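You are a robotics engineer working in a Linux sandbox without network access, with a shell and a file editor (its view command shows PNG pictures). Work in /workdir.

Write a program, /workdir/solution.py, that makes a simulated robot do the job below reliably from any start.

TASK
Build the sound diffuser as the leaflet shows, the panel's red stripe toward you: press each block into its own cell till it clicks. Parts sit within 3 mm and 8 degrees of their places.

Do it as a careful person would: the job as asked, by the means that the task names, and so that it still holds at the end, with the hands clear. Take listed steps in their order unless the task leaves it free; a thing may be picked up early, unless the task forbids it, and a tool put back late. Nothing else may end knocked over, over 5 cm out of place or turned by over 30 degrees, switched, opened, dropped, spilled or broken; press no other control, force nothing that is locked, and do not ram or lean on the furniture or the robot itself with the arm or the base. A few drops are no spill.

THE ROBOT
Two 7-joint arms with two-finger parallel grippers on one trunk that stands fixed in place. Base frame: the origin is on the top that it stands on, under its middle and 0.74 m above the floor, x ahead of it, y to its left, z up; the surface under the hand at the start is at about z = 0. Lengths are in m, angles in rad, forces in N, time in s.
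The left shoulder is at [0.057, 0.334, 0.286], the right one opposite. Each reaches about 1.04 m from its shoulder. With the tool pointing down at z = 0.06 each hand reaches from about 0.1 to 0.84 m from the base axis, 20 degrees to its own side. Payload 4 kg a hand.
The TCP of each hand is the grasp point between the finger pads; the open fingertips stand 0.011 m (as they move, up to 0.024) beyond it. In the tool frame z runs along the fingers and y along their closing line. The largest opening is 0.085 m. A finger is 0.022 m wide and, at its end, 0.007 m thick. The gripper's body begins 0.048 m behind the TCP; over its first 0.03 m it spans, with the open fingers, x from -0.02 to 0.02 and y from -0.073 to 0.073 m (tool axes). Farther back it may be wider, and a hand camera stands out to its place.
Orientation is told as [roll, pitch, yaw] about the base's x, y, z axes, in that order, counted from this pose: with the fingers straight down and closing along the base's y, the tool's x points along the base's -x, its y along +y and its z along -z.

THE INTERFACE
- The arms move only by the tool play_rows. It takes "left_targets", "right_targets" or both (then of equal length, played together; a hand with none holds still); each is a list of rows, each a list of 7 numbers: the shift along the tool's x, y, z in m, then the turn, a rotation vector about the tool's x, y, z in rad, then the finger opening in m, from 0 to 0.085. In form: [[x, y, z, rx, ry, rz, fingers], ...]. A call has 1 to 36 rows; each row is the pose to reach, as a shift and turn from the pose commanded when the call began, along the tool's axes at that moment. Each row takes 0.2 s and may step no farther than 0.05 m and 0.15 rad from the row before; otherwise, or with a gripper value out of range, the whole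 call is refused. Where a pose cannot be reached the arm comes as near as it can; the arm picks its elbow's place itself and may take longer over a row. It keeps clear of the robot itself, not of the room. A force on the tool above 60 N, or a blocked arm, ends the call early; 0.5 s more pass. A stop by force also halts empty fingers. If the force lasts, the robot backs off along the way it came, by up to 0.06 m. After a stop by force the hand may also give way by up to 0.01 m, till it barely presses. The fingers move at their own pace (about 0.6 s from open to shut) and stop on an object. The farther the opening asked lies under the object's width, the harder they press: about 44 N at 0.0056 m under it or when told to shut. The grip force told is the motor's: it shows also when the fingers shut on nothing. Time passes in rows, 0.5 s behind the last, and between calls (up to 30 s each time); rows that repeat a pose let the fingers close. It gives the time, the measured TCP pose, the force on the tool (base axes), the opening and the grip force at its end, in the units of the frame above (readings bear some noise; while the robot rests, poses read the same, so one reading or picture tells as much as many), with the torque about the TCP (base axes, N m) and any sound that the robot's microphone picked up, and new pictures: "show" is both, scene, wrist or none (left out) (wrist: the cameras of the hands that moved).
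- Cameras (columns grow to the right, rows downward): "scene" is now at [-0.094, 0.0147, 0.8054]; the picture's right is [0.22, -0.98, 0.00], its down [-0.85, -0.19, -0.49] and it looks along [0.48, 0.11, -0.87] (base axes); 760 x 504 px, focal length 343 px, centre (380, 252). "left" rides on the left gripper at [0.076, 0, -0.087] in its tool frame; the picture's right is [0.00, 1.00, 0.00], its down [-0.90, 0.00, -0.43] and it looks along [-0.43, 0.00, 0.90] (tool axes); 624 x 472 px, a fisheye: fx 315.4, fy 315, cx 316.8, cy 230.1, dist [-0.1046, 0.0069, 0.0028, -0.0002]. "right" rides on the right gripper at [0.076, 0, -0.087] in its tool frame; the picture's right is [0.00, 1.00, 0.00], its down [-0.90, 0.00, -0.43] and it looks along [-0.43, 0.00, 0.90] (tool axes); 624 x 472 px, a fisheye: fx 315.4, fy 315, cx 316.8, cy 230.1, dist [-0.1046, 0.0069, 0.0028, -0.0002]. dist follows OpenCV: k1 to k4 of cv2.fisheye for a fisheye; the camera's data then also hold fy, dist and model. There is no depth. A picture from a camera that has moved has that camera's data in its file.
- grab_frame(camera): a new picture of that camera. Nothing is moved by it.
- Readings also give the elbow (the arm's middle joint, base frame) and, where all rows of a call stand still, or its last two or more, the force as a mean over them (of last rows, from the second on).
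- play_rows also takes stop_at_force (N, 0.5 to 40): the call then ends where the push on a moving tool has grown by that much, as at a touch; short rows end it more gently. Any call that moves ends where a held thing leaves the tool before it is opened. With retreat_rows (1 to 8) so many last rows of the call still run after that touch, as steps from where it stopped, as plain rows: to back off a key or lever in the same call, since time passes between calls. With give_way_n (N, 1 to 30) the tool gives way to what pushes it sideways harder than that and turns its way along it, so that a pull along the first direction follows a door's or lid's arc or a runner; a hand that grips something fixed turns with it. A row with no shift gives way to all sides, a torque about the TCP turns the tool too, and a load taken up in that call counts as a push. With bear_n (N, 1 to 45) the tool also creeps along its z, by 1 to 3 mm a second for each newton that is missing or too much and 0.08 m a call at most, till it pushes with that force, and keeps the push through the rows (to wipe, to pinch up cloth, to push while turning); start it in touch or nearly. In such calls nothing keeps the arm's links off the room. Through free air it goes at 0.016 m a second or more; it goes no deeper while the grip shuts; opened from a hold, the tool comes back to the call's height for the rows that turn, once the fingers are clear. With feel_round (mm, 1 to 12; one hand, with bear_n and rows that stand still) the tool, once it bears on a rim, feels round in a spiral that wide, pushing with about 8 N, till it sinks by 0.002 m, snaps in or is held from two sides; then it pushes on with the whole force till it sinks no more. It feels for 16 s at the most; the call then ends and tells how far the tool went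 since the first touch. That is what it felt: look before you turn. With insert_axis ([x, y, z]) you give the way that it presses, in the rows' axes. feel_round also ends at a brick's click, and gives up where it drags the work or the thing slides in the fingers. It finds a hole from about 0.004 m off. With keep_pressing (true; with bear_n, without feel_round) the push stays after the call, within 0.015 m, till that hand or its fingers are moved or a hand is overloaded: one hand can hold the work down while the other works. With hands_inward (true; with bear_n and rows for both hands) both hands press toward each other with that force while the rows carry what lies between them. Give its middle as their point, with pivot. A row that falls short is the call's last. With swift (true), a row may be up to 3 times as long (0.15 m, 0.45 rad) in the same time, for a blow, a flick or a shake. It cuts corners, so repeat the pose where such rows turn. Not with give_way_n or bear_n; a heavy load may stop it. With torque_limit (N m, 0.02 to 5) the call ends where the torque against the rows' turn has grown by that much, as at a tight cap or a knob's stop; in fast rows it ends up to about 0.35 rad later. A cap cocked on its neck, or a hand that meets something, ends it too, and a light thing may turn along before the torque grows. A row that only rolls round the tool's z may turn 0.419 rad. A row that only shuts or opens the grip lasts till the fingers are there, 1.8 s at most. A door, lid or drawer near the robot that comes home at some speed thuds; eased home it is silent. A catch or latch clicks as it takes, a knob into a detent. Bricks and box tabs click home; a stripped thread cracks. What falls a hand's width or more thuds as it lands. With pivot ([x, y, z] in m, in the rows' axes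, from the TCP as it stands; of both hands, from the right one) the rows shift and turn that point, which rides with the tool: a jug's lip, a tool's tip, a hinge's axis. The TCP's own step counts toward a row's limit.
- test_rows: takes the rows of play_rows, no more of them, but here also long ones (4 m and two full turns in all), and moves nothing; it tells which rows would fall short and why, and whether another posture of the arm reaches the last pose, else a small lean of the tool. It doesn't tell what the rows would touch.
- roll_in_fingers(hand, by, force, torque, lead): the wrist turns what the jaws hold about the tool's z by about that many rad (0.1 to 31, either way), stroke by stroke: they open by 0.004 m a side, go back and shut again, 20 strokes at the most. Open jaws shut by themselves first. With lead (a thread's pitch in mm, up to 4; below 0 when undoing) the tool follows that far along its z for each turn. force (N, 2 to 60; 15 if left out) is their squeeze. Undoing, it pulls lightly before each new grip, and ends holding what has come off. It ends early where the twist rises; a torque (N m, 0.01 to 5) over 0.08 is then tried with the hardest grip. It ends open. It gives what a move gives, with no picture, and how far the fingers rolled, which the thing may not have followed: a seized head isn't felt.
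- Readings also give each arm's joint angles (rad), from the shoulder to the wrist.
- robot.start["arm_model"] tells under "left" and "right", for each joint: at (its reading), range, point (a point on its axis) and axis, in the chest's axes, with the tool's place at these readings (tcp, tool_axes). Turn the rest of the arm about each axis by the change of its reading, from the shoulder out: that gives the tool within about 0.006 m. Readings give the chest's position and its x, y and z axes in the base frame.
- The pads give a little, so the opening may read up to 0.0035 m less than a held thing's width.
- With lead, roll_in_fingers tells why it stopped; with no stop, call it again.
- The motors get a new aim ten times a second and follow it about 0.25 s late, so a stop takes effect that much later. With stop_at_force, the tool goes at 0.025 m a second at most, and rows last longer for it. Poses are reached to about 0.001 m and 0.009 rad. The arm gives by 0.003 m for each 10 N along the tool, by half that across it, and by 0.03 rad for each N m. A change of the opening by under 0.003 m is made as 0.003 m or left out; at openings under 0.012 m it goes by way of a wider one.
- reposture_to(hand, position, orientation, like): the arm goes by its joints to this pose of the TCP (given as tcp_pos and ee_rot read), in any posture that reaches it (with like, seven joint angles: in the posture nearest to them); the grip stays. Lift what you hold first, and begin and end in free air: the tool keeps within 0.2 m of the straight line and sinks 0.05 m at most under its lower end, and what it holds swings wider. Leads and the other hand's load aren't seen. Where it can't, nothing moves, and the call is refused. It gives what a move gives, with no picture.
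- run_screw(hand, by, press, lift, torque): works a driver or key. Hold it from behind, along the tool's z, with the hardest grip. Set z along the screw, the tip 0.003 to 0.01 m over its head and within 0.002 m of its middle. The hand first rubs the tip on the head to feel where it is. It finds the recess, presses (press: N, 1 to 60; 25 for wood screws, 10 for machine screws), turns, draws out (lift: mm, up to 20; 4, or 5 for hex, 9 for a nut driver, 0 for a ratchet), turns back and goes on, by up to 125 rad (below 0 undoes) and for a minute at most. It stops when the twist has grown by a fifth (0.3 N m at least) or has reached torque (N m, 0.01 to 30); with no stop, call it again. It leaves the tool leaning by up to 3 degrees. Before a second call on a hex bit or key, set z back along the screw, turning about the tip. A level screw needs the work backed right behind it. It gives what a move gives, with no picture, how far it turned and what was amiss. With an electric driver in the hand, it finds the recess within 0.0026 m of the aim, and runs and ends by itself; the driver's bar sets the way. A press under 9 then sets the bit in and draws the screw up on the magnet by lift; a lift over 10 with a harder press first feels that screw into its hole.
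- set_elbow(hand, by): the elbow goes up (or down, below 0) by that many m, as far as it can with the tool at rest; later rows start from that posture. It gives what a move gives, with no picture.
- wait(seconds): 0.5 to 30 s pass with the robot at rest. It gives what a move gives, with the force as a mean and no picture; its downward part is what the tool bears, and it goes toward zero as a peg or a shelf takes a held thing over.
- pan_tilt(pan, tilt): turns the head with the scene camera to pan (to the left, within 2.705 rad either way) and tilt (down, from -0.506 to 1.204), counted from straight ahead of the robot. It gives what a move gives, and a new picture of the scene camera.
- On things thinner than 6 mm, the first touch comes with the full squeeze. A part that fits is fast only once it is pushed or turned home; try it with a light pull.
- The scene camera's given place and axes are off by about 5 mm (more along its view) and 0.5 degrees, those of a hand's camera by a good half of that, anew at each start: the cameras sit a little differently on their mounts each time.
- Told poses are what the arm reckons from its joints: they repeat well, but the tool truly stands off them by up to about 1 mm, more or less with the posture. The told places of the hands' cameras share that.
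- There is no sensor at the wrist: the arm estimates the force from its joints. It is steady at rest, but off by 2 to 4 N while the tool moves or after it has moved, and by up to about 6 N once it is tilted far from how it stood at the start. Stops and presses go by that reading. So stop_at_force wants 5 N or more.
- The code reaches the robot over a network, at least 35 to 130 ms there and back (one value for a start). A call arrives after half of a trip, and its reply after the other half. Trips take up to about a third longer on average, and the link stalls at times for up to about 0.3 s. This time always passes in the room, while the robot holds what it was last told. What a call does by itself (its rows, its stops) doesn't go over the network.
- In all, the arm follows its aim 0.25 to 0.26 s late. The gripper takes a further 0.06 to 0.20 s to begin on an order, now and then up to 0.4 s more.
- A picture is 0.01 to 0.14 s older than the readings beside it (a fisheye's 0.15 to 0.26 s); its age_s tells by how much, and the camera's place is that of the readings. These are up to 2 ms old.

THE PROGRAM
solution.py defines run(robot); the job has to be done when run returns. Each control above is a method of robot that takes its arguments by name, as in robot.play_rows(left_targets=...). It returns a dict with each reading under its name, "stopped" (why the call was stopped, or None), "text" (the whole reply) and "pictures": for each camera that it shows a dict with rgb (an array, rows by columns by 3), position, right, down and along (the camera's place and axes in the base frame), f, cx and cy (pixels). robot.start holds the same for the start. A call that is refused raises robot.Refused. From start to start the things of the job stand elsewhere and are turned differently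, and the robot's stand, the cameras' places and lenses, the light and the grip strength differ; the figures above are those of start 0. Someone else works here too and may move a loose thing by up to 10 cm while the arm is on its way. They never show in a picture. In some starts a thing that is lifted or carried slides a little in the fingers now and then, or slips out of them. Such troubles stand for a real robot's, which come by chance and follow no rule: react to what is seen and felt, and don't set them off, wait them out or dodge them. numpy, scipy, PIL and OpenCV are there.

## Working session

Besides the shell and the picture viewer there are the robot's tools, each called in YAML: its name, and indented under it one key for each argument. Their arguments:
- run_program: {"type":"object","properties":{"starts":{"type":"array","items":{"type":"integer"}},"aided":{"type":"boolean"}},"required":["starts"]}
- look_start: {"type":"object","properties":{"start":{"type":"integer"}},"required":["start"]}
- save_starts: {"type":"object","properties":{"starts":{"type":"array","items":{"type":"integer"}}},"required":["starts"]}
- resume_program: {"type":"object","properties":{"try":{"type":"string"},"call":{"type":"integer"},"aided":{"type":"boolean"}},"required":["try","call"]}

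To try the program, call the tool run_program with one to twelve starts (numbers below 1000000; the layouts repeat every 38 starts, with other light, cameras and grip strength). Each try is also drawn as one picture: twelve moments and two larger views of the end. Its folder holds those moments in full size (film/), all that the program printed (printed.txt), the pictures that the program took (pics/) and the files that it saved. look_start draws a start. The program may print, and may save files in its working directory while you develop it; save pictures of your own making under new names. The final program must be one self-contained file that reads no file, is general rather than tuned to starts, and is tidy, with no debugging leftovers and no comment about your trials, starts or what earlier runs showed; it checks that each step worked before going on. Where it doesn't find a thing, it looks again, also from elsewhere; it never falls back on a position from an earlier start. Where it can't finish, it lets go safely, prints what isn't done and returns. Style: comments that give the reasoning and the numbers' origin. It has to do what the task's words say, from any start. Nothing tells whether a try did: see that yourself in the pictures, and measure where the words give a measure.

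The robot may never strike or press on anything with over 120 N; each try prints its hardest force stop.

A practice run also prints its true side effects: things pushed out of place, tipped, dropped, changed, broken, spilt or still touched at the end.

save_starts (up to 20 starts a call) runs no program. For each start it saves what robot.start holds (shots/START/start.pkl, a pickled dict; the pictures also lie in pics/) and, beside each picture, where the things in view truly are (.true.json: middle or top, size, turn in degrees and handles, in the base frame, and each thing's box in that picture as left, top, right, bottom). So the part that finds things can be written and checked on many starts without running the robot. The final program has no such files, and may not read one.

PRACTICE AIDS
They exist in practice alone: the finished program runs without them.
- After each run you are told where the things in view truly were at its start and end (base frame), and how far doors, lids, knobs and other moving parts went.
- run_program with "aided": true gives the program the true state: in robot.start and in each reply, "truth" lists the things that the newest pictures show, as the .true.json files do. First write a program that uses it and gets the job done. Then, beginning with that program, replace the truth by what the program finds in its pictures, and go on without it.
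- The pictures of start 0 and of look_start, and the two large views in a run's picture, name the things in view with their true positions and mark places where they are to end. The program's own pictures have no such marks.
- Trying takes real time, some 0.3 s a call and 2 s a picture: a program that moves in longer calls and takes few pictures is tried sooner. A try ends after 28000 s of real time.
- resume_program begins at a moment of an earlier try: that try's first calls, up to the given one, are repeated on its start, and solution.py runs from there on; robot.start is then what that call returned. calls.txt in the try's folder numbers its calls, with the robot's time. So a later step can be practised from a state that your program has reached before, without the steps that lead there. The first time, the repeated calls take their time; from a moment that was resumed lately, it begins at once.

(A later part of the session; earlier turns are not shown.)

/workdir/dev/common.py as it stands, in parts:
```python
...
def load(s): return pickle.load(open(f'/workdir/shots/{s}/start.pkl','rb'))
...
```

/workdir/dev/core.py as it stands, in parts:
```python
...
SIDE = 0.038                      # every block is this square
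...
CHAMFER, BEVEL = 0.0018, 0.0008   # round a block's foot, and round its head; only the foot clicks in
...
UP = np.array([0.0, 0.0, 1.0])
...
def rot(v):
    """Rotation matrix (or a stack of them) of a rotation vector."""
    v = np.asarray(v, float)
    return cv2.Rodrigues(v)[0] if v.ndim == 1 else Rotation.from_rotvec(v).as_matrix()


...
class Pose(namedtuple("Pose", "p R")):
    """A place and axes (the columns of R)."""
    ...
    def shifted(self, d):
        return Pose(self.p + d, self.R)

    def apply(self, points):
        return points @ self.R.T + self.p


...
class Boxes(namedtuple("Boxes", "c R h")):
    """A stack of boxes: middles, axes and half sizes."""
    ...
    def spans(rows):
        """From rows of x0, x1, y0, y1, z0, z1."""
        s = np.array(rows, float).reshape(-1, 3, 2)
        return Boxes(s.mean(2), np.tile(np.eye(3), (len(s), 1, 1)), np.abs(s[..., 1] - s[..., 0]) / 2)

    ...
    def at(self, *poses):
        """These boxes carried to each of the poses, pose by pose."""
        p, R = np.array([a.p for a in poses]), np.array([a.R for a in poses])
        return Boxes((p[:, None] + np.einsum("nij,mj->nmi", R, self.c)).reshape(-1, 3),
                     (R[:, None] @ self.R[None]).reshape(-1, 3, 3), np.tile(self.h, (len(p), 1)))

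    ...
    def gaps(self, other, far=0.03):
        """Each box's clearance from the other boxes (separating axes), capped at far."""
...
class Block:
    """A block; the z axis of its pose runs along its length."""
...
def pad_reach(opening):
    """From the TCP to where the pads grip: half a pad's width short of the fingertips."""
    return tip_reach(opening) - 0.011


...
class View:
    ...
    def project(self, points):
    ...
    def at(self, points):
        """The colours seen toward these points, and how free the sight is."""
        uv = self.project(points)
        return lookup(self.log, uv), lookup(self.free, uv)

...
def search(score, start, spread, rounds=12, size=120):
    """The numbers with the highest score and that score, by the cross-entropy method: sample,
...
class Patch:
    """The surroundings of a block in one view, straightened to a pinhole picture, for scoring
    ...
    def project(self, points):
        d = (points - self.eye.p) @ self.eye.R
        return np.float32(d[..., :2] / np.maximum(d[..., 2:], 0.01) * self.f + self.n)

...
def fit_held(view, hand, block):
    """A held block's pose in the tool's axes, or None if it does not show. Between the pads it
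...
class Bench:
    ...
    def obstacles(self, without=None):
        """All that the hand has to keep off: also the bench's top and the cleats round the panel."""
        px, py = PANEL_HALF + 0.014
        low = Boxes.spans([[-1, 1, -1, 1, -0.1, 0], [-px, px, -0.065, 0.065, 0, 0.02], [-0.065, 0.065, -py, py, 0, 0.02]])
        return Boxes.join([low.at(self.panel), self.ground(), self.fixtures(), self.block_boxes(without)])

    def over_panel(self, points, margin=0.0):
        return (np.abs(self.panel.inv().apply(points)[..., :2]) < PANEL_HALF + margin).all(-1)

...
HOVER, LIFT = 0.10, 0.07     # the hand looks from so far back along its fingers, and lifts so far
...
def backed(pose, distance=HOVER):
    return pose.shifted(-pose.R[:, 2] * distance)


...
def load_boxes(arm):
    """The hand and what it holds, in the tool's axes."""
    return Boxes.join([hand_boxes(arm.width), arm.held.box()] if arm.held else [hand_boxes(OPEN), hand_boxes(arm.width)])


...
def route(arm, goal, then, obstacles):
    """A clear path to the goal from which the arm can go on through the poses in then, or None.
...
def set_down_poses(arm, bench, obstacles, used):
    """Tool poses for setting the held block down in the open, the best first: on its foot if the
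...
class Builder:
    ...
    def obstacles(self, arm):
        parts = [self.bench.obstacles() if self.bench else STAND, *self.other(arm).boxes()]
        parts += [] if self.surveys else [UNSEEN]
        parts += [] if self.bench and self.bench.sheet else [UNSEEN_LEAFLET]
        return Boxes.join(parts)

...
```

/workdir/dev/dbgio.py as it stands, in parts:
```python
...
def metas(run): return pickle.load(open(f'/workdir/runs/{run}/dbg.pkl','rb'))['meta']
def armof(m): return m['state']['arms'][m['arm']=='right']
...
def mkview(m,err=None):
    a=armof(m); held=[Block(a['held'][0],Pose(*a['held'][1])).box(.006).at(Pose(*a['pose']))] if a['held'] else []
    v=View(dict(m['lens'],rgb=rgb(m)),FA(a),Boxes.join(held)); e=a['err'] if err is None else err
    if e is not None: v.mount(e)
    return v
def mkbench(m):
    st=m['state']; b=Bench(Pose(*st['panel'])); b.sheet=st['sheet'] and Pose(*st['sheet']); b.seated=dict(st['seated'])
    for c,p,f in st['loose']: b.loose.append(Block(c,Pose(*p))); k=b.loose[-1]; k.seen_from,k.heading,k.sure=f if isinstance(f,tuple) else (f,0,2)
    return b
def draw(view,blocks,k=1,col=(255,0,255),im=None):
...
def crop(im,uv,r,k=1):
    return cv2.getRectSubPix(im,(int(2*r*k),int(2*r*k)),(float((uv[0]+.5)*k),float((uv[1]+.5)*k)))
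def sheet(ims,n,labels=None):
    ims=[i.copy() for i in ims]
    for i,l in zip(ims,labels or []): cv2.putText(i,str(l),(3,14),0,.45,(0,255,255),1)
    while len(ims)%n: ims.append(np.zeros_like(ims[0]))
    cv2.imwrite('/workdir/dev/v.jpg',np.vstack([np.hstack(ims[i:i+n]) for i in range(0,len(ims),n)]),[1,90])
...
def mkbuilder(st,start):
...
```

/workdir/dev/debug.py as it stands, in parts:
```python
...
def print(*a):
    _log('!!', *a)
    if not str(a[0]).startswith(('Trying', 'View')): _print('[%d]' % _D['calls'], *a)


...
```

```bash
cd /workdir; cat > dev/lg.sh <<'E'
#!/bin/bash
# lg.sh RUN FROM TO
awk -v a=$2 -v b=$3 '{n=substr($1,2)+0} n>=a && n<=b' /workdir/runs/$1/log.txt | grep -v "\] *[lr] [79].0 .*touch by" | sed 's/err None//; s/touch by as much.*/touch/; s/it sank and bears.*/sank/; s/  */ /g; s/Trying again: //; s/^\[\([0-9]*\) [0-9]*\]/\1/' | cut -c1-${4:-130}
E
echo 54; dev/lg.sh 013_start54 200 345 | head -70; echo 48; dev/lg.sh 013_start48 128 215 | head -40
```

```text
54
203 TEST DROP white [481.5 4.5 128.2]
205 !! test drop
208 fetch white [5, 4, 4, 4]
210 take left white [420.5 -6.1 54. ] err [-0.5 -0.1 1. ] h0 cost 0.0 sure 3.3 head 0.0 lean 0
216 load shift [ 0.2 -0.3 5.7] turn 0.4 err [-0.2 -0.7 -0. ] w 38.0 head 0.0 tilt 180
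219 l 19.0 [460.6 -32.1 60.6] F [0. 0.6 1.8] w 38.0 g 20 touch
219 lowered True click False off seat [ 0. -1.7 -10.6] block at [460.8 -31.1 42. ]
224 l 32.0 [460.3 -30.9 80.5] F [ 1. -0.7 1.2] w 0.0 g 19 touch
224 !! the block did not click, so it is upside down
227 park left [ 0.2 0.9 -1.1 1.3 0.8 1.4 0.3]
228 fetch white [5, 4, 4, 4]
232 take left white [460.8 -31.5 43. ] err [-0.2 -1.5 1. ] h3 cost 16.4 sure 3.1 head -6.4 lean 0
237 load shift [-0.7 0.2 0.9] turn 1.3 err [-0.8 -0.4 0.5] w 38.0 head -6.5 tilt 180
239 load shift [ 0.2 -0.2 -0.8] turn 0.6 err [-1. -0.9 0.3] w 38.0 head -6.5 tilt 179
243 set down [ 300. -200. 15.] up
243 fetch white [5, 4, 4, 4]
252 !! no white block is in sight and in reach
255 park left [ 1.4 0.7 1.3 2.3 1.5 -1.4 -0.7]
256 !! REFUSED reposture_to it found no way there; nothing moved
256 !! it found no way there; nothing moved
257 park left [ 0.9 0.3 1.9 1.8 2.8 -1.4 -1.3]
258 !! REFUSED reposture_to it found no way there; nothing moved
258 !! it found no way there; nothing moved
259 park left [ 0.9 0.3 1.8 1.8 2.8 -1.4 -1.3]
260 !! REFUSED reposture_to it found no way there; nothing moved
260 !! it found no way there; nothing moved
261 park left [ 0.9 0.3 1.8 1.8 2.8 -1.4 -1.3]
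263 reposture_to l [319.7 499.9 320.2] F [0.9 1.3 1.2] w 85.1 g 0 None
272 park left [-0.2 1.2 -2.1 2.1 0.7 1.6 1. ]
280 survey 5 plan True [5, 4, 4, 4] cpu 134
280 fetch white [5, 4, 4, 4]
285 take right white [ 301.1 -199.6 15. ] err [-0.9 0.4 0. ] h2 cost 12.2 sure 2.5 head -6.5 lean 30
290 load FIT NONE shift [0. 0. 0.] turn 0.0 err [-0.6 -0.1 -0.5] w 38.0 head -6.8 tilt 180
292 load FIT NONE shift [0. 0. 0.] turn 0.0 err [-0.5 0.6 -0.9] w 38.0 head -6.6 tilt 90
296 set down [120. 220. 19.] lying
296 park right [ 0.1 1.2 -0.8 2.2 1.2 -0.3 0.3]
298 fetch white [6, 4, 4, 4]
300 take left white [118.9 219.5 19.6] err [-0.1 0.5 0.6] h2 cost 10.3 sure 1.6 head -6.6 lean 32
305 load shift [-1.6 0.1 -1.3] turn 2.5 err [-1.2 0.8 2.2] w 38.0 head -6.6 tilt 90
307 load shift [ 0.5 0.1 -0.5] turn 0.1 err [-1.4 -0.5 1.6] w 38.0 head -6.6 tilt 89
311 set down [400. 240. 19.] lying
311 fetch white [6, 4, 4, 4]
313 take left white [400.2 240.2 19.5] err [-0.8 0.2 0.5] h2 cost 10.0 sure 2.9 head -6.6 lean 2
318 load FIT NONE shift [0. 0. 0.] turn 0.0 err [-0.6 -0.2 0.3] w 38.0 head -6.6 tilt 90
320 load shift [-1.6 0.2 -0.2] turn 5.8 err [-1.6 0.8 0. ] w 38.0 head -6.6 tilt 92
324 set down [560. 240. 19.] lying
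324 fetch white [6, 4, 4, 4]
326 take left white [560.5 239.5 19. ] err [-1.5 -0.5 0. ] h2 cost 10.0 sure 2.5 head -6.4 lean 0
331 load FIT NONE shift [0. 0. 0.] turn 0.0 err [-0.4 0.1 -0.3] w 38.0 head -6.4 tilt 90
333 load shift [ 53. -1.6 -54. ] turn 20.0 err [ 27.6 -45.6 53.4] w 38.0 head -6.4 
333 !! no way for the left arm
335 load FIT NONE shift [0. 0. 0.] turn 0.0 err [ 27.1 -45.4 54.1] w 38.0 head -6.6 
335 !! no way for the left arm
337 load FIT NONE shift [0. 0. 0.] turn 0.0 err [ 27. -45.7 53.6] w 38.0 head -7.0 
337 !! no way for the left arm
339 load FIT NONE shift [0. 0. 0.] turn 0.0 err [ 26.7 -45.8 53.7] w 38.0 head -7.1 
339 !! no way for the left arm
341 load FIT NONE shift [0. 0. 0.] turn 0.0 err [ 26.7 -45.8 53.6] w 38.0 head -7.3 
341 !! no way for the left arm
343 load FIT NONE shift [0. 0. 0.] turn 0.0 err [ 26.7 -45.8 53.6] w 38.0 head -7.4 
343 !! no way for the left arm
345 load FIT NONE shift [0. 0. 0.] turn 0.0 err [ 26.7 -45.8 53.6] w 38.0 head -7.5 
345 !! no way for the left arm
48
130 TEST DROP white [471.7 -14. 106.3]
132 !! test drop
135 fetch white [5, 4, 4, 4]
139 take left white [464.9 -31.8 52.1] err [-0.1 1.2 0.1] h2 cost 11.5 sure 1.6 head 0.6 lean 13
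144 load FIT NONE shift [0. 0. 0.] turn 0.0 err [ 2.3 0.6 -0.1] w 38.4 head -0.4 tilt 155
146 load FIT NONE shift [0. 0. 0.] turn 0.0 err [1.6 0.2 0.2] w 38.4 head -0.3 tilt 165
150 set down [460. 200. 19.] lying
150 fetch white [5, 4, 4, 4]
153 take left white [158.2 252.3 15. ] err [1.2 0.3 0. ] h1 cost 6.5 sure 1.9 head 0.2 lean 30
158 load shift [ 1. -0.2 -2.6] turn 1.5 err [ 0.7 -1.9 1.4] w 37.9 head 1.0 tilt 0
160 load shift [ 0.1 -0.2 -0.4] turn 0.0 err [ 0.3 -2.1 1.7] w 37.9 head 3.0 tilt 1
164 set down [560. 240. 15.] up
164 fetch white [5, 4, 4, 4]
166 take left white [561. 241.8 15. ] err [ 1. -0.2 0. ] h0 cost 0.0 sure 3.2 head 3.2 lean 0
172 load shift [-0.2 -1.1 -1.6] turn 0.9 err [0.9 0.3 1.3] w 37.9 head 3.2 tilt 1
175 l 19.0 [463.1 -30.5 60.2] F [-0.4 0.6 2. ] w 37.9 g 23 snap touch
175 lowered True click True off seat [-0. -0.8 -3.7] block at [464.2 -28.9 42. ]
178 fetch white [5, 4, 4, 4]
182 take left white [458.5 200.6 15. ] err [1.5 1.6 0. ] h2 cost 12.2 sure 1.8 head -1.4 lean 30
187 load shift [ 2. -0.7 -1.5] turn 2.2 err [ 0.9 -1.3 0.8] w 37.9 head -1.5 tilt 180
189 load FIT NONE shift [0. 0. 0.] turn 0.0 err [0.6 1.2 1.5] w 37.9 head -1.2 tilt 88
193 set down [520. 180. 19.] lying
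193 fetch white [5, 4, 4, 4]
197 take left white [520.1 178.4 19. ] err [1.1 0.4 0. ] h2 cost 10.0 sure 3.0 head -1.2 lean 0
202 load shift [-0.1 -0.4 -2. ] turn 0.9 err [ 0.5 -0.1 1.8] w 37.9 head 1.2 tilt 90
204 load shift [-0.1 -0. 0.1] turn 0.1 err [0.8 0. 2. ] w 37.9 head 1.0 tilt 91
208 set down [460. 200. 19.] lying
208 fetch white [5, 4, 4, 4]
210 take left white [460.8 199.8 19. ] err [ 0.8 -0.2 0. ] h2 cost 10.0 sure 2.6 head -1.0 lean 0
215 load shift [-0.4 -0.3 -1.6] turn 1.5 err [0.5 0.1 1.1] w 37.9 head 3.0 tilt 90
```

```bash
cd /workdir; echo 53; dev/lg.sh 013_start53 184 330 | head -48; echo 49; dev/lg.sh 013_start49 400 470 | head -14;  dev/lg.sh 013_start49 680 761 | grep -v park| head -24; echo 46; dev/lg.sh 013_start46 467 676 | grep -v park | head -48
```

```text
53
186 TEST DROP white [471.1 -14.1 106.6]
188 !! test drop
191 fetch white [4, 4, 5, 4]
191 !! no white block is in sight and in reach
192 park left [ 0.2 0.9 -1.2 1.3 0.8 1.5 -1.3]
194 fetch white [4, 4, 5, 4]
194 !! no white block is in sight and in reach
203 park left [ 0.4 1.3 -2.1 2. 0.9 1.7 0.5]
212 survey 3 plan True [4, 4, 4, 4] cpu 70
212 fetch white [4, 4, 4, 4]
212 !! no white block is in sight and in reach
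213 park right [ 0.3 1. -0.9 0.7 0.7 1.6 2.2]
215 reposture_to r [ 319.8 -500. 320.1] F [-0.8 -0.5 -0.6] w 84.8 g 0 None
215 fetch white [5, 4, 4, 4]
217 !! the white block is no longer there
218 park right [ 0. 0.7 -0.9 1.6 0.6 1.1 -1.2]
228 park left [ 0.2 1.2 -2.2 2. 0.7 1.7 0.6]
236 survey 4 plan True [4, 4, 4, 4] cpu 85
236 fetch white [4, 4, 4, 4]
236 !! no white block is in sight and in reach
237 park right [ 0.2 1.1 -1.4 0.7 1.1 1.8 2.3]
247 park left [-0.1 1.3 -2.2 2.2 0.7 1.8 0.8]
255 survey 5 plan True [4, 4, 4, 4] cpu 97
255 fetch white [4, 4, 4, 4]
255 !! no white block is in sight and in reach
256 park right [ 0.1 1.1 -1.1 0.6 0.9 1.7 2.5]
266 park left [ 0.4 1.3 -2.1 2. 0.9 1.7 0.5]
274 survey 6 plan True [4, 4, 4, 4] cpu 108
274 fetch white [4, 4, 4, 4]
274 !! no white block is in sight and in reach
275 park right [ 0.3 1.1 -1.1 0.7 0.9 1.7 2.2]
277 fetch white [5, 4, 4, 4]
279 !! the white block is no longer there
280 park right [-0.1 0.9 -1.3 1.6 0.9 1.4 1.7]
290 park left [ 0.2 1.2 -2.3 2. 0.7 1.8 0.6]
298 survey 7 plan True [4, 4, 4, 4] cpu 123
298 fetch white [4, 4, 4, 4]
298 !! no white block is in sight and in reach
299 park right [ 0.2 1. -1.2 0.7 1. 1.8 2.3]
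300 fetch white [5, 4, 4, 4]
302 !! the white block is no longer there
303 park right [-0.1 0.9 -1.2 1.6 0.9 1.3 1.7]
304 fetch white [5, 4, 4, 4]
309 take right white [467.2 -73.8 43. ] err [ 4.2 3.2 -12. ] h0 cost 1.4 sure 1.4 head 0.4 lean 0
312 take failed w 45.6 off [-0.3 -0.3 0.1] opening 60
312 !! the fingers did not shut on the white block's faces
315 park right [-0. 0.8 -1.1 1.6 0.7 1.2 -1.4]
325 park left [-0.1 1.3 -2.2 2.1 0.7 1.8 0.8]
49
402 TEST DROP yellow [406. 2. 141.1]
404 !! test drop
405 park right [-0.1 1. -1.2 1.5 0.9 1.3 1.9]
415 park left [ 0.4 1.3 -2.2 2. 0.9 1.7 0.5]
424 survey 3 plan True [5, 3, 4, 4] cpu 92
424 fetch yellow [5, 3, 4, 4]
424 !! no yellow block is in sight and in reach
425 park right [ 0.3 1.1 -1.1 0.7 0.9 1.7 2.2]
435 park left [ 0.2 1.2 -2.3 2. 0.7 1.8 0.6]
443 survey 4 plan True [5, 3, 4, 4] cpu 95
443 fetch yellow [5, 3, 4, 4]
443 !! no yellow block is in sight and in reach
444 park right [ 0.2 1. -1.2 0.7 1. 1.8 2.3]
453 park left [-0.1 1.3 -2.2 2.1 0.7 1.8 0.8]
688 survey 17 plan True [5, 3, 4, 4] cpu 137
688 fetch yellow [5, 3, 4, 4]
688 !! no yellow block is in sight and in reach
709 survey 18 plan True [5, 3, 4, 4] cpu 141
709 fetch yellow [5, 3, 4, 4]
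709 !! no yellow block is in sight and in reach
728 survey 19 plan True [5, 3, 4, 4] cpu 145
728 fetch yellow [5, 3, 4, 4]
728 !! no yellow block is in sight and in reach
748 survey 20 plan True [5, 4, 4, 4] cpu 149
748 fetch yellow [5, 4, 4, 4]
752 take right yellow [408.7 9.2 98. ] err [ 2.7 9.2 -12. ] h1 cost 7.5 sure 1.4 head -0.0 lean 45
757 load shift [ -3.1 -1.3 -17.6] turn 31.2 err [ 1.2 -1. 2.6] w 38.0 head 1.5 tilt 180
757 !! no way for the right arm
759 load shift [ 0.3 -0.1 -0.2] turn 0.1 err [ 1.3 -0.2 3.1] w 38.0 head 1.5 tilt 180
759 !! no way for the right arm
759 !! Stopped: a yellow block cannot be placed
761 load shift [-0.4 0.1 0.7] turn 0.5 err [1.2 0.3 2.8] w 38.0 head 2.6 tilt 180
761 !! The right arm is not clear: no way for the right arm
761 !! Not done. Blocks still to press in: {'yellow': 1, 'teal': 4, 'brown': 4}
761 end; cpu 151 wall 2213
46
469 TEST DROP teal [375.5 -72.5 162.3]
470 r [377. -74. 203.5] F [-0.1 1. -0.4] w 46.0 g 0 thud None
471 !! test drop
472 fetch teal [5, 4, 4, 4]
474 take right teal [337.5 -72.7 58. ] err [-1.5 -0.7 1. ] h2 cost 13.4 sure 1.8 head 0.2 lean 0
477 take failed w 47.6 off [-1. -2.1 -0.5] opening 85
477 !! the fingers did not shut on the teal block's faces
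483 reposture_to r [ 320.2 -499.9 319.8] F [ 1.4 1.2 -1.3] w 85.2 g 0 None
483 fetch teal [5, 4, 4, 4]
485 take right teal [339.6 -71.3 58. ] err [-0.4 -1.3 1. ] h2 cost 13.6 sure 2.0 head 0.2 lean 0
488 take failed w 49.6 off [ 0.1 -2. 0.3] opening 85
488 !! the fingers did not shut on the teal block's faces
510 survey 2 plan True [5, 4, 4, 4] cpu 102
510 fetch teal [5, 4, 4, 4]
512 take right teal [341.9 -71.8 59.3] err [-0.1 -0.8 2.3] h2 cost 14.8 sure 2.0 head -0.2 lean 11
515 take failed w 52.8 off [-1.3 -1.8 1. ] opening 85
515 !! the fingers did not shut on the teal block's faces
521 reposture_to r [ 319.9 -500.1 319.8] F [-0.2 -0.4 0.2] w 85.2 g 0 None
521 fetch teal [5, 4, 4, 4]
523 take right teal [342.2 -71.7 58. ] err [-0.8 -0.7 1. ] h2 cost 15.0 sure 2.0 head -0.2 lean 12
526 take failed w 52.0 off [-1.6 -2.5 1.4] opening 85
526 !! the fingers did not shut on the teal block's faces
530 fetch teal [5, 4, 4, 4]
532 take right teal [342.9 -73. 57.9] err [-1.1 -2. 0.9] h2 cost 15.2 sure 1.9 head 0.2 lean 19
535 take failed w 54.8 off [ 0.5 -2.6 0.7] opening 85
535 !! the fingers did not shut on the teal block's faces
557 survey 3 plan True [5, 4, 4, 4] cpu 111
557 fetch teal [5, 4, 4, 4]
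559 take right teal [344.6 -73. 58. ] err [-1.4 -0. 1. ] h2 cost 15.2 sure 2.0 head 0.8 lean 12
562 take failed w 52.4 off [-1.4 -2.1 -0.2] opening 85
562 !! the fingers did not shut on the teal block's faces
568 reposture_to r [ 320. -499.5 319.9] F [-0.8 -0.1 -0.6] w 85.2 g 0 None
568 fetch teal [5, 4, 4, 4]
570 take right teal [345.6 -74.4 58. ] err [-1.4 -0.4 1. ] h2 cost 16.4 sure 1.9 head 0.8 lean 25
573 take failed w 49.6 off [-0.4 1.3 5.7] opening 85
573 !! the fingers did not shut on the teal block's faces
577 fetch teal [5, 4, 4, 4]
579 !! no teal block is in sight and in reach
598 survey 4 plan True [5, 4, 4, 4] cpu 121
598 fetch teal [5, 4, 4, 4]
602 take right teal [ 412.6 -171.2 25.6] err [-3.4 -2.2 0.6] h1 cost 9.1 sure 2.0 head -0.0 lean 24
607 load shift [ 2.4 1.7 -2.2] turn 0.3 err [-1.2 -1.2 2.9] w 38.0 head -0.0 tilt 95
609 load shift [-0.6 -0.7 1.1] turn 1.6 err [ 1.7 -1.1 0.2] w 38.0 head -0.0 tilt 178
613 set down [200. 180. 40.] up
613 fetch teal [5, 4, 4, 4]
614 !! no teal block is in sight and in reach
619 reposture_to r [ 320.1 -500. 320.2] F [-1. -0.5 0.4] w 85.2 g 0 None
619 fetch teal [5, 4, 4, 4]
```

```bash
cd /workdir/dev; cat > t_pan.py <<'E'
from dbgio import *
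import sys
ims=[];L=[]
for arg in sys.argv[1:]:
    run,c=arg.split(':'); run='013_start'+run if len(run)<4 else run; c=int(c); M=metas(run)
    i=min(range(len(M)),key=lambda i:abs(M[i]['call']-c)); m=M[i]; v=mkview(m); b=mkbench(M[min(i+1,len(M)-1)])
    im=draw(v,[k for k in b.loose if b.over_panel(k.pose.p,.03)],2)
    on=[t for t in m['truth'] if 'centre' in t and 'block' in t['name'] and b.over_panel(np.array(t['centre'])) and t.get('tilt',0)>3]
    p=np.array(on[0]['centre']) if on else b.panel.p+UP*.04
    print(arg,[(t['name'][:5],t['centre'],t['tilt']) for t in on])
    ims+=[crop(im,v.project(p),110,2)]; L+=['%s %d %s'%(run[-2:],m['call'],m['tag'])]
sheet(ims,min(4,len(ims)),L)
E
python t_pan.py 53:191 53:217 53:309 52:196 49:404 49:752 46:474 46:532
```

```text
53:191 [('white', [0.463, -0.077, 0.055], 139)]
53:217 [('white', [0.463, -0.077, 0.055], 139)]
53:309 [('white', [0.463, -0.077, 0.055], 139)]
52:196 [('white', [0.505, 0.053, 0.054], 46)]
49:404 [('yello', [0.406, 0.0, 0.11], 180)]
49:752 [('yello', [0.406, 0.0, 0.11], 180)]
46:474 [('teal ', [0.339, -0.072, 0.057], 90)]
46:532 [('teal ', [0.344, -0.071, 0.057], 90)]
```

View /workdir/dev/v.jpg

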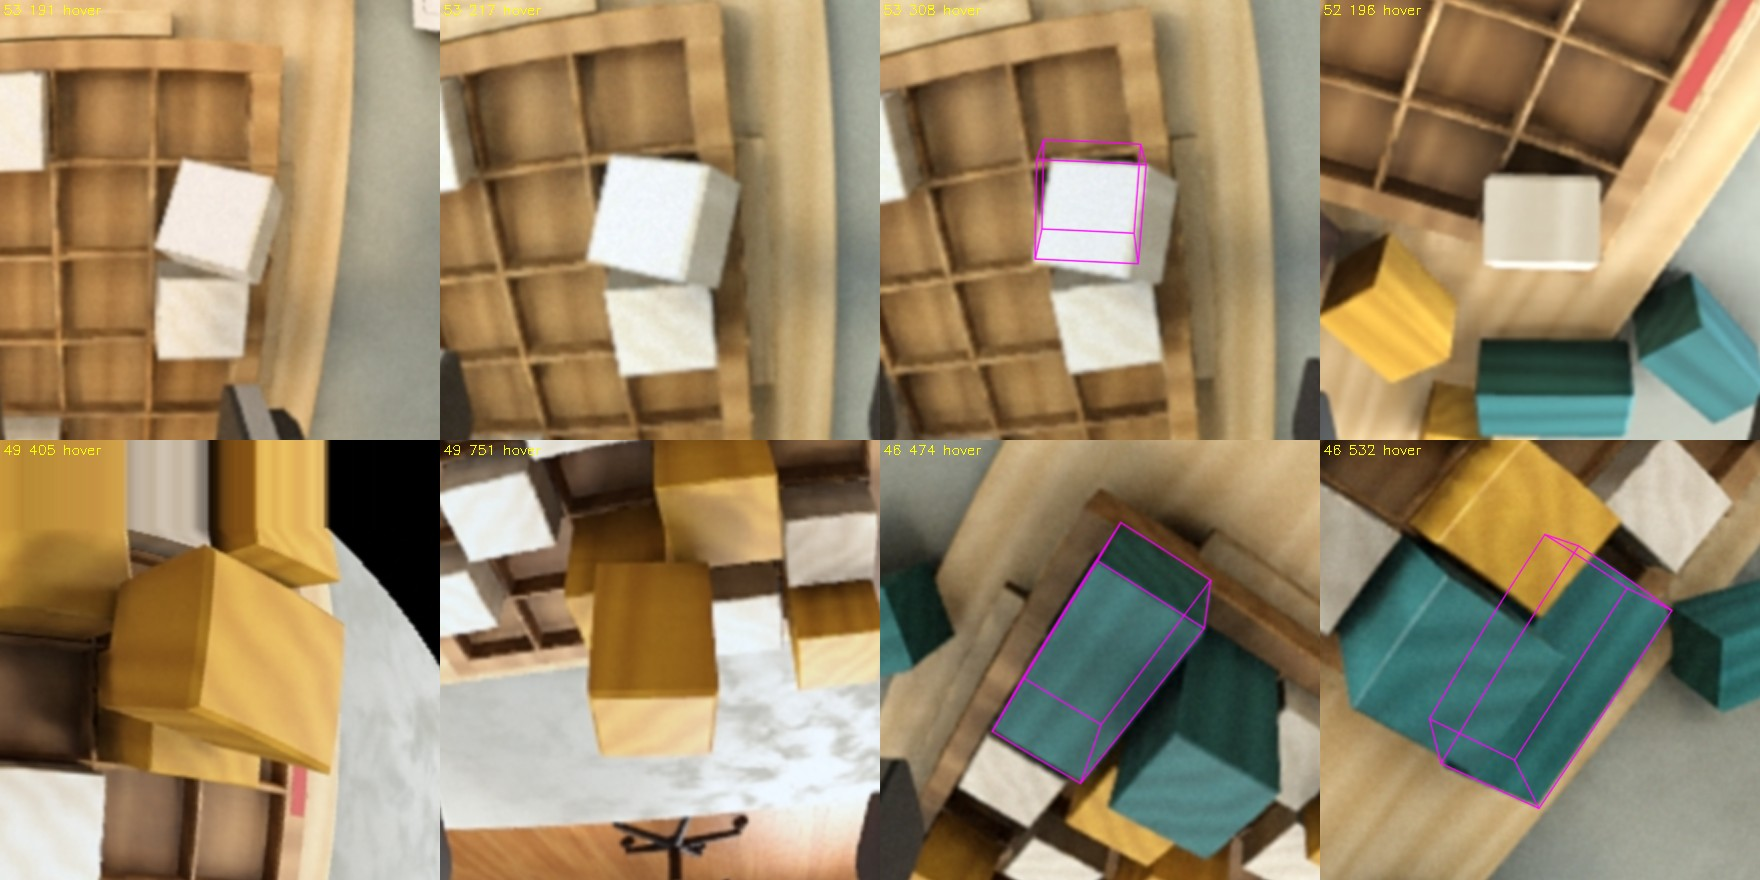

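```bash
cd /workdir/dev
cat > t_held.py <<'E'
from dbgio import *
import sys,glob,os
def cases():
    if os.path.exists('held.pkl'): return pickle.load(open('held.pkl','rb'))
    out=[]
    for d in sorted(glob.glob('/workdir/runs/01[13]_*')):
        run=d.split('/')[-1]; lastbad=False
        for m in metas(run):
            a=armof(m)
            if m['tag']!='load' or not a['held']: continue
            hand=Pose(*a['pose']); h=Block(a['held'][0],Pose(*a['held'][1]))
            T=[t for t in m['truth'] if h.colour in t['name'] and 'centre' in t and np.linalg.norm(np.array(t['centre'])-hand.p)<.075]
            if not T: continue
            t=min(T,key=lambda t:np.linalg.norm(np.array(t['centre'])-(hand@h.pose).p))
            out.append((run,m,t))
    pickle.dump(out,open('held.pkl','wb')); return out
if __name__=='__main__':
    C=cases(); col=sys.argv[1]; E=[]; none=0
    for run,m,t in C:
        a=armof(m); hand=Pose(*a['pose']); h=Block(a['held'][0],Pose(*a['held'][1]))
        if h.colour!=col: continue
        e0=np.linalg.norm((hand@h.pose).p-t['centre'])*1e3
        if e0>22 and col=='white': continue
        p=fit_held(mkview(m),hand,h); none+=p is None; q=hand@(p or h.pose)
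        e=hand.R.T@(q.p-t['centre'])*1e3; tl=np.degrees(np.arccos(abs(q.R[2,2]))); te=abs(tl-min(t['tilt'],180-t['tilt']))
        E.append(np.r_[e,te])
        if np.linalg.norm(e)>4.5 or te>6: print(run[-2:],m['call'],'prior %.1f'%e0,'none' if p is None else '',e,'tilt err %.0f'%te)
    E=np.array(E); print(col,len(E),'none',none,'median',np.median(np.abs(E),0),'90%',np.percentile(np.abs(E),90,0))
E
python -c "
from t_held import *
print(len(cases()))"; (timeout 550 python t_held.py white > f0.log & (timeout 550 python t_held.py yellow; python t_held.py teal; python t_held.py brown) > f1.log; wait); cat f0.log f1.log
cat > t_noway.py <<'E'
from dbgio import *
import sys
run,c=sys.argv[1],int(sys.argv[2]); m=next(m for m in metas(run) if m['call']==c)
b=mkbuilder(m['state'],int(run.split('start')[1])); arm=b.arms[m['arm']=='right']; o=b.obstacles(arm)
print(arm.q,arm.pose.p*1e3,arm.pose.R[:,2],arm.held.pose,arm.held.heading,load_boxes(arm).at(arm.pose).gaps(o).min())
P=list(set_down_poses(arm,b.bench,o,[])); print(len(P),[int(bool(route(arm,p.shifted(UP*LIFT),[p,backed(p)],o))) for p in P])
E
python t_noway.py 013_start49 759
```

```text
574
46 152 prior 10.8 none [ 7.3  0.9 -7.9] tilt err 6
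46 154 prior 10.7 none [ 7.7  1.3 -7.4] tilt err 7
48 144 prior 2.4 none [-2.3 -0.3 -0.1] tilt err 58
48 146 prior 1.6 none [-1.6 -0.4 -0.2] tilt err 75
50 93 prior 0.6  [-11.6   1.5 -23.3] tilt err 11
52 202 prior 10.9 none [10.2 -1.2 -3.6] tilt err 48
52 207 prior 10.9 none [10.2 -1.2 -3.5] tilt err 49
52 212 prior 10.1 none [ 9.6 -0.4 -3.1] tilt err 48
52 217 prior 9.9 none [ 9.3 -0.8 -3.3] tilt err 49
52 219 prior 10.8  [ 16.2  -2.3 -12.9] tilt err 48
52 221 prior 20.4  [ 11.5  -1.2 -31. ] tilt err 30
53 362 prior 8.5 none [ 5.1  2.6 -6.3] tilt err 25
53 367 prior 8.7 none [ 5.4  2.4 -6.4] tilt err 23
53 372 prior 8.4  [1.9 0.1 0.4] tilt err 20
54 333 prior 0.3  [ 52.9  -1.5 -53.7] tilt err 20
white 190 none 45 median [0.8 0.6 1.  0.8] 90% [2.4 1.9 2.3 4.2]
45 259 prior 13.5  [10.1 -1.6 -1.1] tilt err 35
45 261 prior 10.9  [ 4.3 -1.4 -4.3] tilt err 35
45 263 prior 5.7  [ 4.4 -1.7 -3.9] tilt err 67
47 208 prior 2.2  [ 2.2  0.3 -0.1] tilt err 9
47 211 prior 3.4  [ 2.  -0.6  0.3] tilt err 8
49 262 prior 6.3  [-1.3  1.   8.2] tilt err 0
49 757 prior 15.3  [-1.2 -1.4 -2.4] tilt err 59
49 759 prior 3.4  [-2.2 -1.3 -2.1] tilt err 59
yellow 185 none 1 median [1.  0.9 1.  0.5] 90% [2.3 1.5 2.5 2.3]
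45 586 prior 27.5  [-1.4  4.3 -0.5] tilt err 3
45 589 prior 4.3  [-0.1  4.5  1.3] tilt err 9
teal 101 none 0 median [0.7 0.8 1.  0.5] 90% [2.  1.8 2.3 1.8]
brown 43 none 0 median [0.6 1.2 1.2 0.6] 90% [2.3 2.1 2.3 1.4]
[-0.5  0.7 -1.3  2.2  0.4  0.2 -2.6] [404.8 -12.3 205.2] [ 0.1  0.7 -0.7] Pose(p=array([-0., -0.,  0.]), R=array([[ 0.2,  0. , -1. ],
       [ 0. ,  1. ,  0. ],
       [ 1. , -0. ,  0.2]])) -1.545663630150493 0.03
0 []
```

```bash
cd /workdir/dev; cat > t_held2.py <<'E'
from t_held import *
import core
def fit2(view,hand,block,PR=(0.15,0.03,0.15,3.0)):
    patch = Patch(view, block.colour, (hand @ block.pose).p, Boxes.spans([]), held=True)
    if block.colour=='white': patch.maps[...,:2]=0
    patch.half = block.half - UP * CHAMFER / 2
    nearer = -np.sign(block.pose.R[2, 2]) * CHAMFER / 2
    pads=UP*pad_reach(SIDE)
    def poses(x):
        turn = rot(np.outer(x[:, 3], [0, 1, 0]))
        return turn @ block.pose.p + x[:, :3], turn @ block.pose.R
    def raw(x):
        p, R = poses(x)
        return patch.score(hand.apply(p + R[..., 2] * nearer), hand.R @ R)
    def score(x):
        p, R = poses(x)
        off=(np.abs(np.einsum('nij,ni->nj',R,pads-p))-block.half).max(1)
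        return raw(x) - np.linalg.norm(x / PR, axis=1)-100*np.maximum(off-0.003,0)
    starts=[(np.zeros(4),w) for w in (1,2.5,5)]
    for a in np.radians([-60,-30,30,60,90]):
        starts.append((np.r_[block.pose.p-rot([0,a,0])@block.pose.p,a],4))
    F=[search(score,s,np.array([0.002, 0.0003, 0.002, 0.03])*w,14) for s,w in starts]
    i=int(np.argmax([f[1] for f in F])); x=F[i][0]
    return Pose(*(f[0] for f in poses(x[None]))),raw(x[None])[0],i
if __name__=='__main__':
  for col in sys.argv[1:]:
    E=[];S=[]
    for run,m,t in cases():
        a=armof(m); hand=Pose(*a['pose']); h=Block(a['held'][0],Pose(*a['held'][1]))
        if h.colour!=col: continue
        e0=np.linalg.norm((hand@h.pose).p-t['centre'])*1e3
        if e0>22 and col=='white': continue
        p,sc,i=fit2(mkview(m),hand,h); q=hand@p
        e=hand.R.T@(q.p-t['centre'])*1e3; tl=np.degrees(np.arccos(abs(q.R[2,2]))); te=abs(tl-min(t['tilt'],180-t['tilt']))
        E.append(np.r_[e,te]); S.append(sc)
        if np.linalg.norm(e)>4.5 or te>6: print(run[-2:],m['call'],'prior %.1f'%e0,'score %.2f'%sc,i,e,'tilt err %.0f'%te)
    E=np.array(E); print(col,len(E),'median',np.median(np.abs(E),0),'90%',np.percentile(np.abs(E),90,0),'scores',np.percentile(S,[0,2,10,50])*100)
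E
(timeout 550 python t_held2.py white teal > f0.log & timeout 550 python t_held2.py yellow brown > f1.log; wait); cat f0.log f1.log
```

```text
46 152 prior 10.8 score 0.55 4 [ 2.3  0.5 -8.1] tilt err 6
46 154 prior 10.7 score 0.50 4 [ 0.8  2.1 -5.4] tilt err 3
48 144 prior 2.4 score 0.56 2 [-1.   0.6 -0.3] tilt err 52
48 146 prior 1.6 score 0.66 1 [-0.1  0.6 -1. ] tilt err 68
48 189 prior 2.0 score 0.81 5 [ 2.9 -0.8  0.7] tilt err 9
48 476 prior 1.3 score 0.61 0 [ 1.7  1.  -4.1] tilt err 0
52 202 prior 10.9 score 0.43 1 [14.3 -1.5 -5.9] tilt err 42
52 207 prior 10.9 score 0.42 0 [10.4 -0.8 -2. ] tilt err 46
52 212 prior 10.1 score 0.43 0 [11.2 -0.3 -4.1] tilt err 44
52 217 prior 9.9 score 0.61 0 [11.8 -0.5 -3.6] tilt err 43
52 219 prior 10.8 score 0.48 2 [ 9.4 -0.3 -0.5] tilt err 48
52 221 prior 20.4 score 0.43 5 [ 20.3  -2.2 -12.5] tilt err 37
53 362 prior 8.5 score 0.43 1 [ 1.8  0.5 -0.5] tilt err 21
53 367 prior 8.7 score 0.39 2 [1.4 0.  0.6] tilt err 19
53 372 prior 8.4 score 0.41 2 [1.7 0.1 0.5] tilt err 20
53 412 prior 2.1 score 0.86 5 [-0.1 -1.   1. ] tilt err 7
54 290 prior 0.8 score 0.74 5 [2.6 1.2 0.9] tilt err 9
54 292 prior 1.2 score 0.73 5 [ 2.1 -0.2 -1.2] tilt err 8
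white 190 median [0.8 0.7 1.1 0.9] 90% [2.4 1.9 2.3 5.2] scores [39.2 43.2 59.8 78.7]
45 586 prior 27.5 score 0.89 6 [  8.9   1.3 -16. ] tilt err 9
45 589 prior 4.3 score 1.11 1 [-0.   4.6  1.2] tilt err 9
teal 101 median [0.7 0.8 1.1 0.5] 90% [2.1 1.7 2.3 1.9] scores [ 89.2 124.3 170.2 201.4]
46 283 prior 0.4 score 2.06 4 [ 1.9 -1.1 -4.2] tilt err 5
47 208 prior 2.2 score 2.00 1 [ 2.2  0.3 -0.1] tilt err 9
49 757 prior 15.3 score 1.90 4 [-1.4 -1.5 -2.3] tilt err 59
49 759 prior 3.4 score 1.70 1 [-2.2 -1.3 -2.1] tilt err 59
51 375 prior 23.5 score 1.44 2 [ 0.3  0.4 -8. ] tilt err 9
51 502 prior 3.6 score 1.18 4 [ 3.3 -1.7 -4.4] tilt err 3
yellow 185 median [0.9 0.9 1.  0.5] 90% [2.3 1.6 2.4 1.9] scores [ 26.5 119.4 151.6 205.6]
brown 43 median [0.6 1.2 1.2 0.6] 90% [2.3 2.1 2.3 1.4] scores [143.  143.2 159.3 182.7]
```

```bash
cd /workdir/dev; cat > t_held3.py <<'E'
from t_held2 import *
C=cases(); ims=[];L=[]
for arg in sys.argv[1:]:
    r,c=arg.split(':'); run,m,t=next(x for x in C if x[0].endswith(r) and x[1]['call']==int(c))
    a=armof(m); hand=Pose(*a['pose']); h=Block(a['held'][0],Pose(*a['held'][1])); v=mkview(m); p=fit2(v,hand,h)[0]
    im=draw(v,[Block(h.colour,hand@p)],2,(0,255,0)); ims.append(crop(im,v.project(hand.p+hand.R[:,2]*.01),110,2)); L.append(arg); print(arg,t['tilt'],np.degrees(np.arccos(-hand.R[2,2])),p.R[:,2])
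sheet(ims,4,L)
E
python t_held3.py 48:144 48:146 52:202 52:217 53:362 49:757 46:152 45:586
```

```text
48:144 155 13.439947647397881 [-1.   0.   0.1]
48:146 165 0.30854703810572676 [-1.   0.   0.1]
52:202 48 0.181185136398489 [-0.1 -0.  -1. ]
52:217 49 0.4051414982223163 [-0.1 -0.  -1. ]
53:362 155 0.2430852230487059 [-0.1 -0.  -1. ]
49:757 180 44.92060933501726 [-1.   0.   0.2]
46:152 4 28.830809147279364 [-0.4  0.  -0.9]
45:586 67 24.498012051938957 [-0.8 -0.2  0.6]
```

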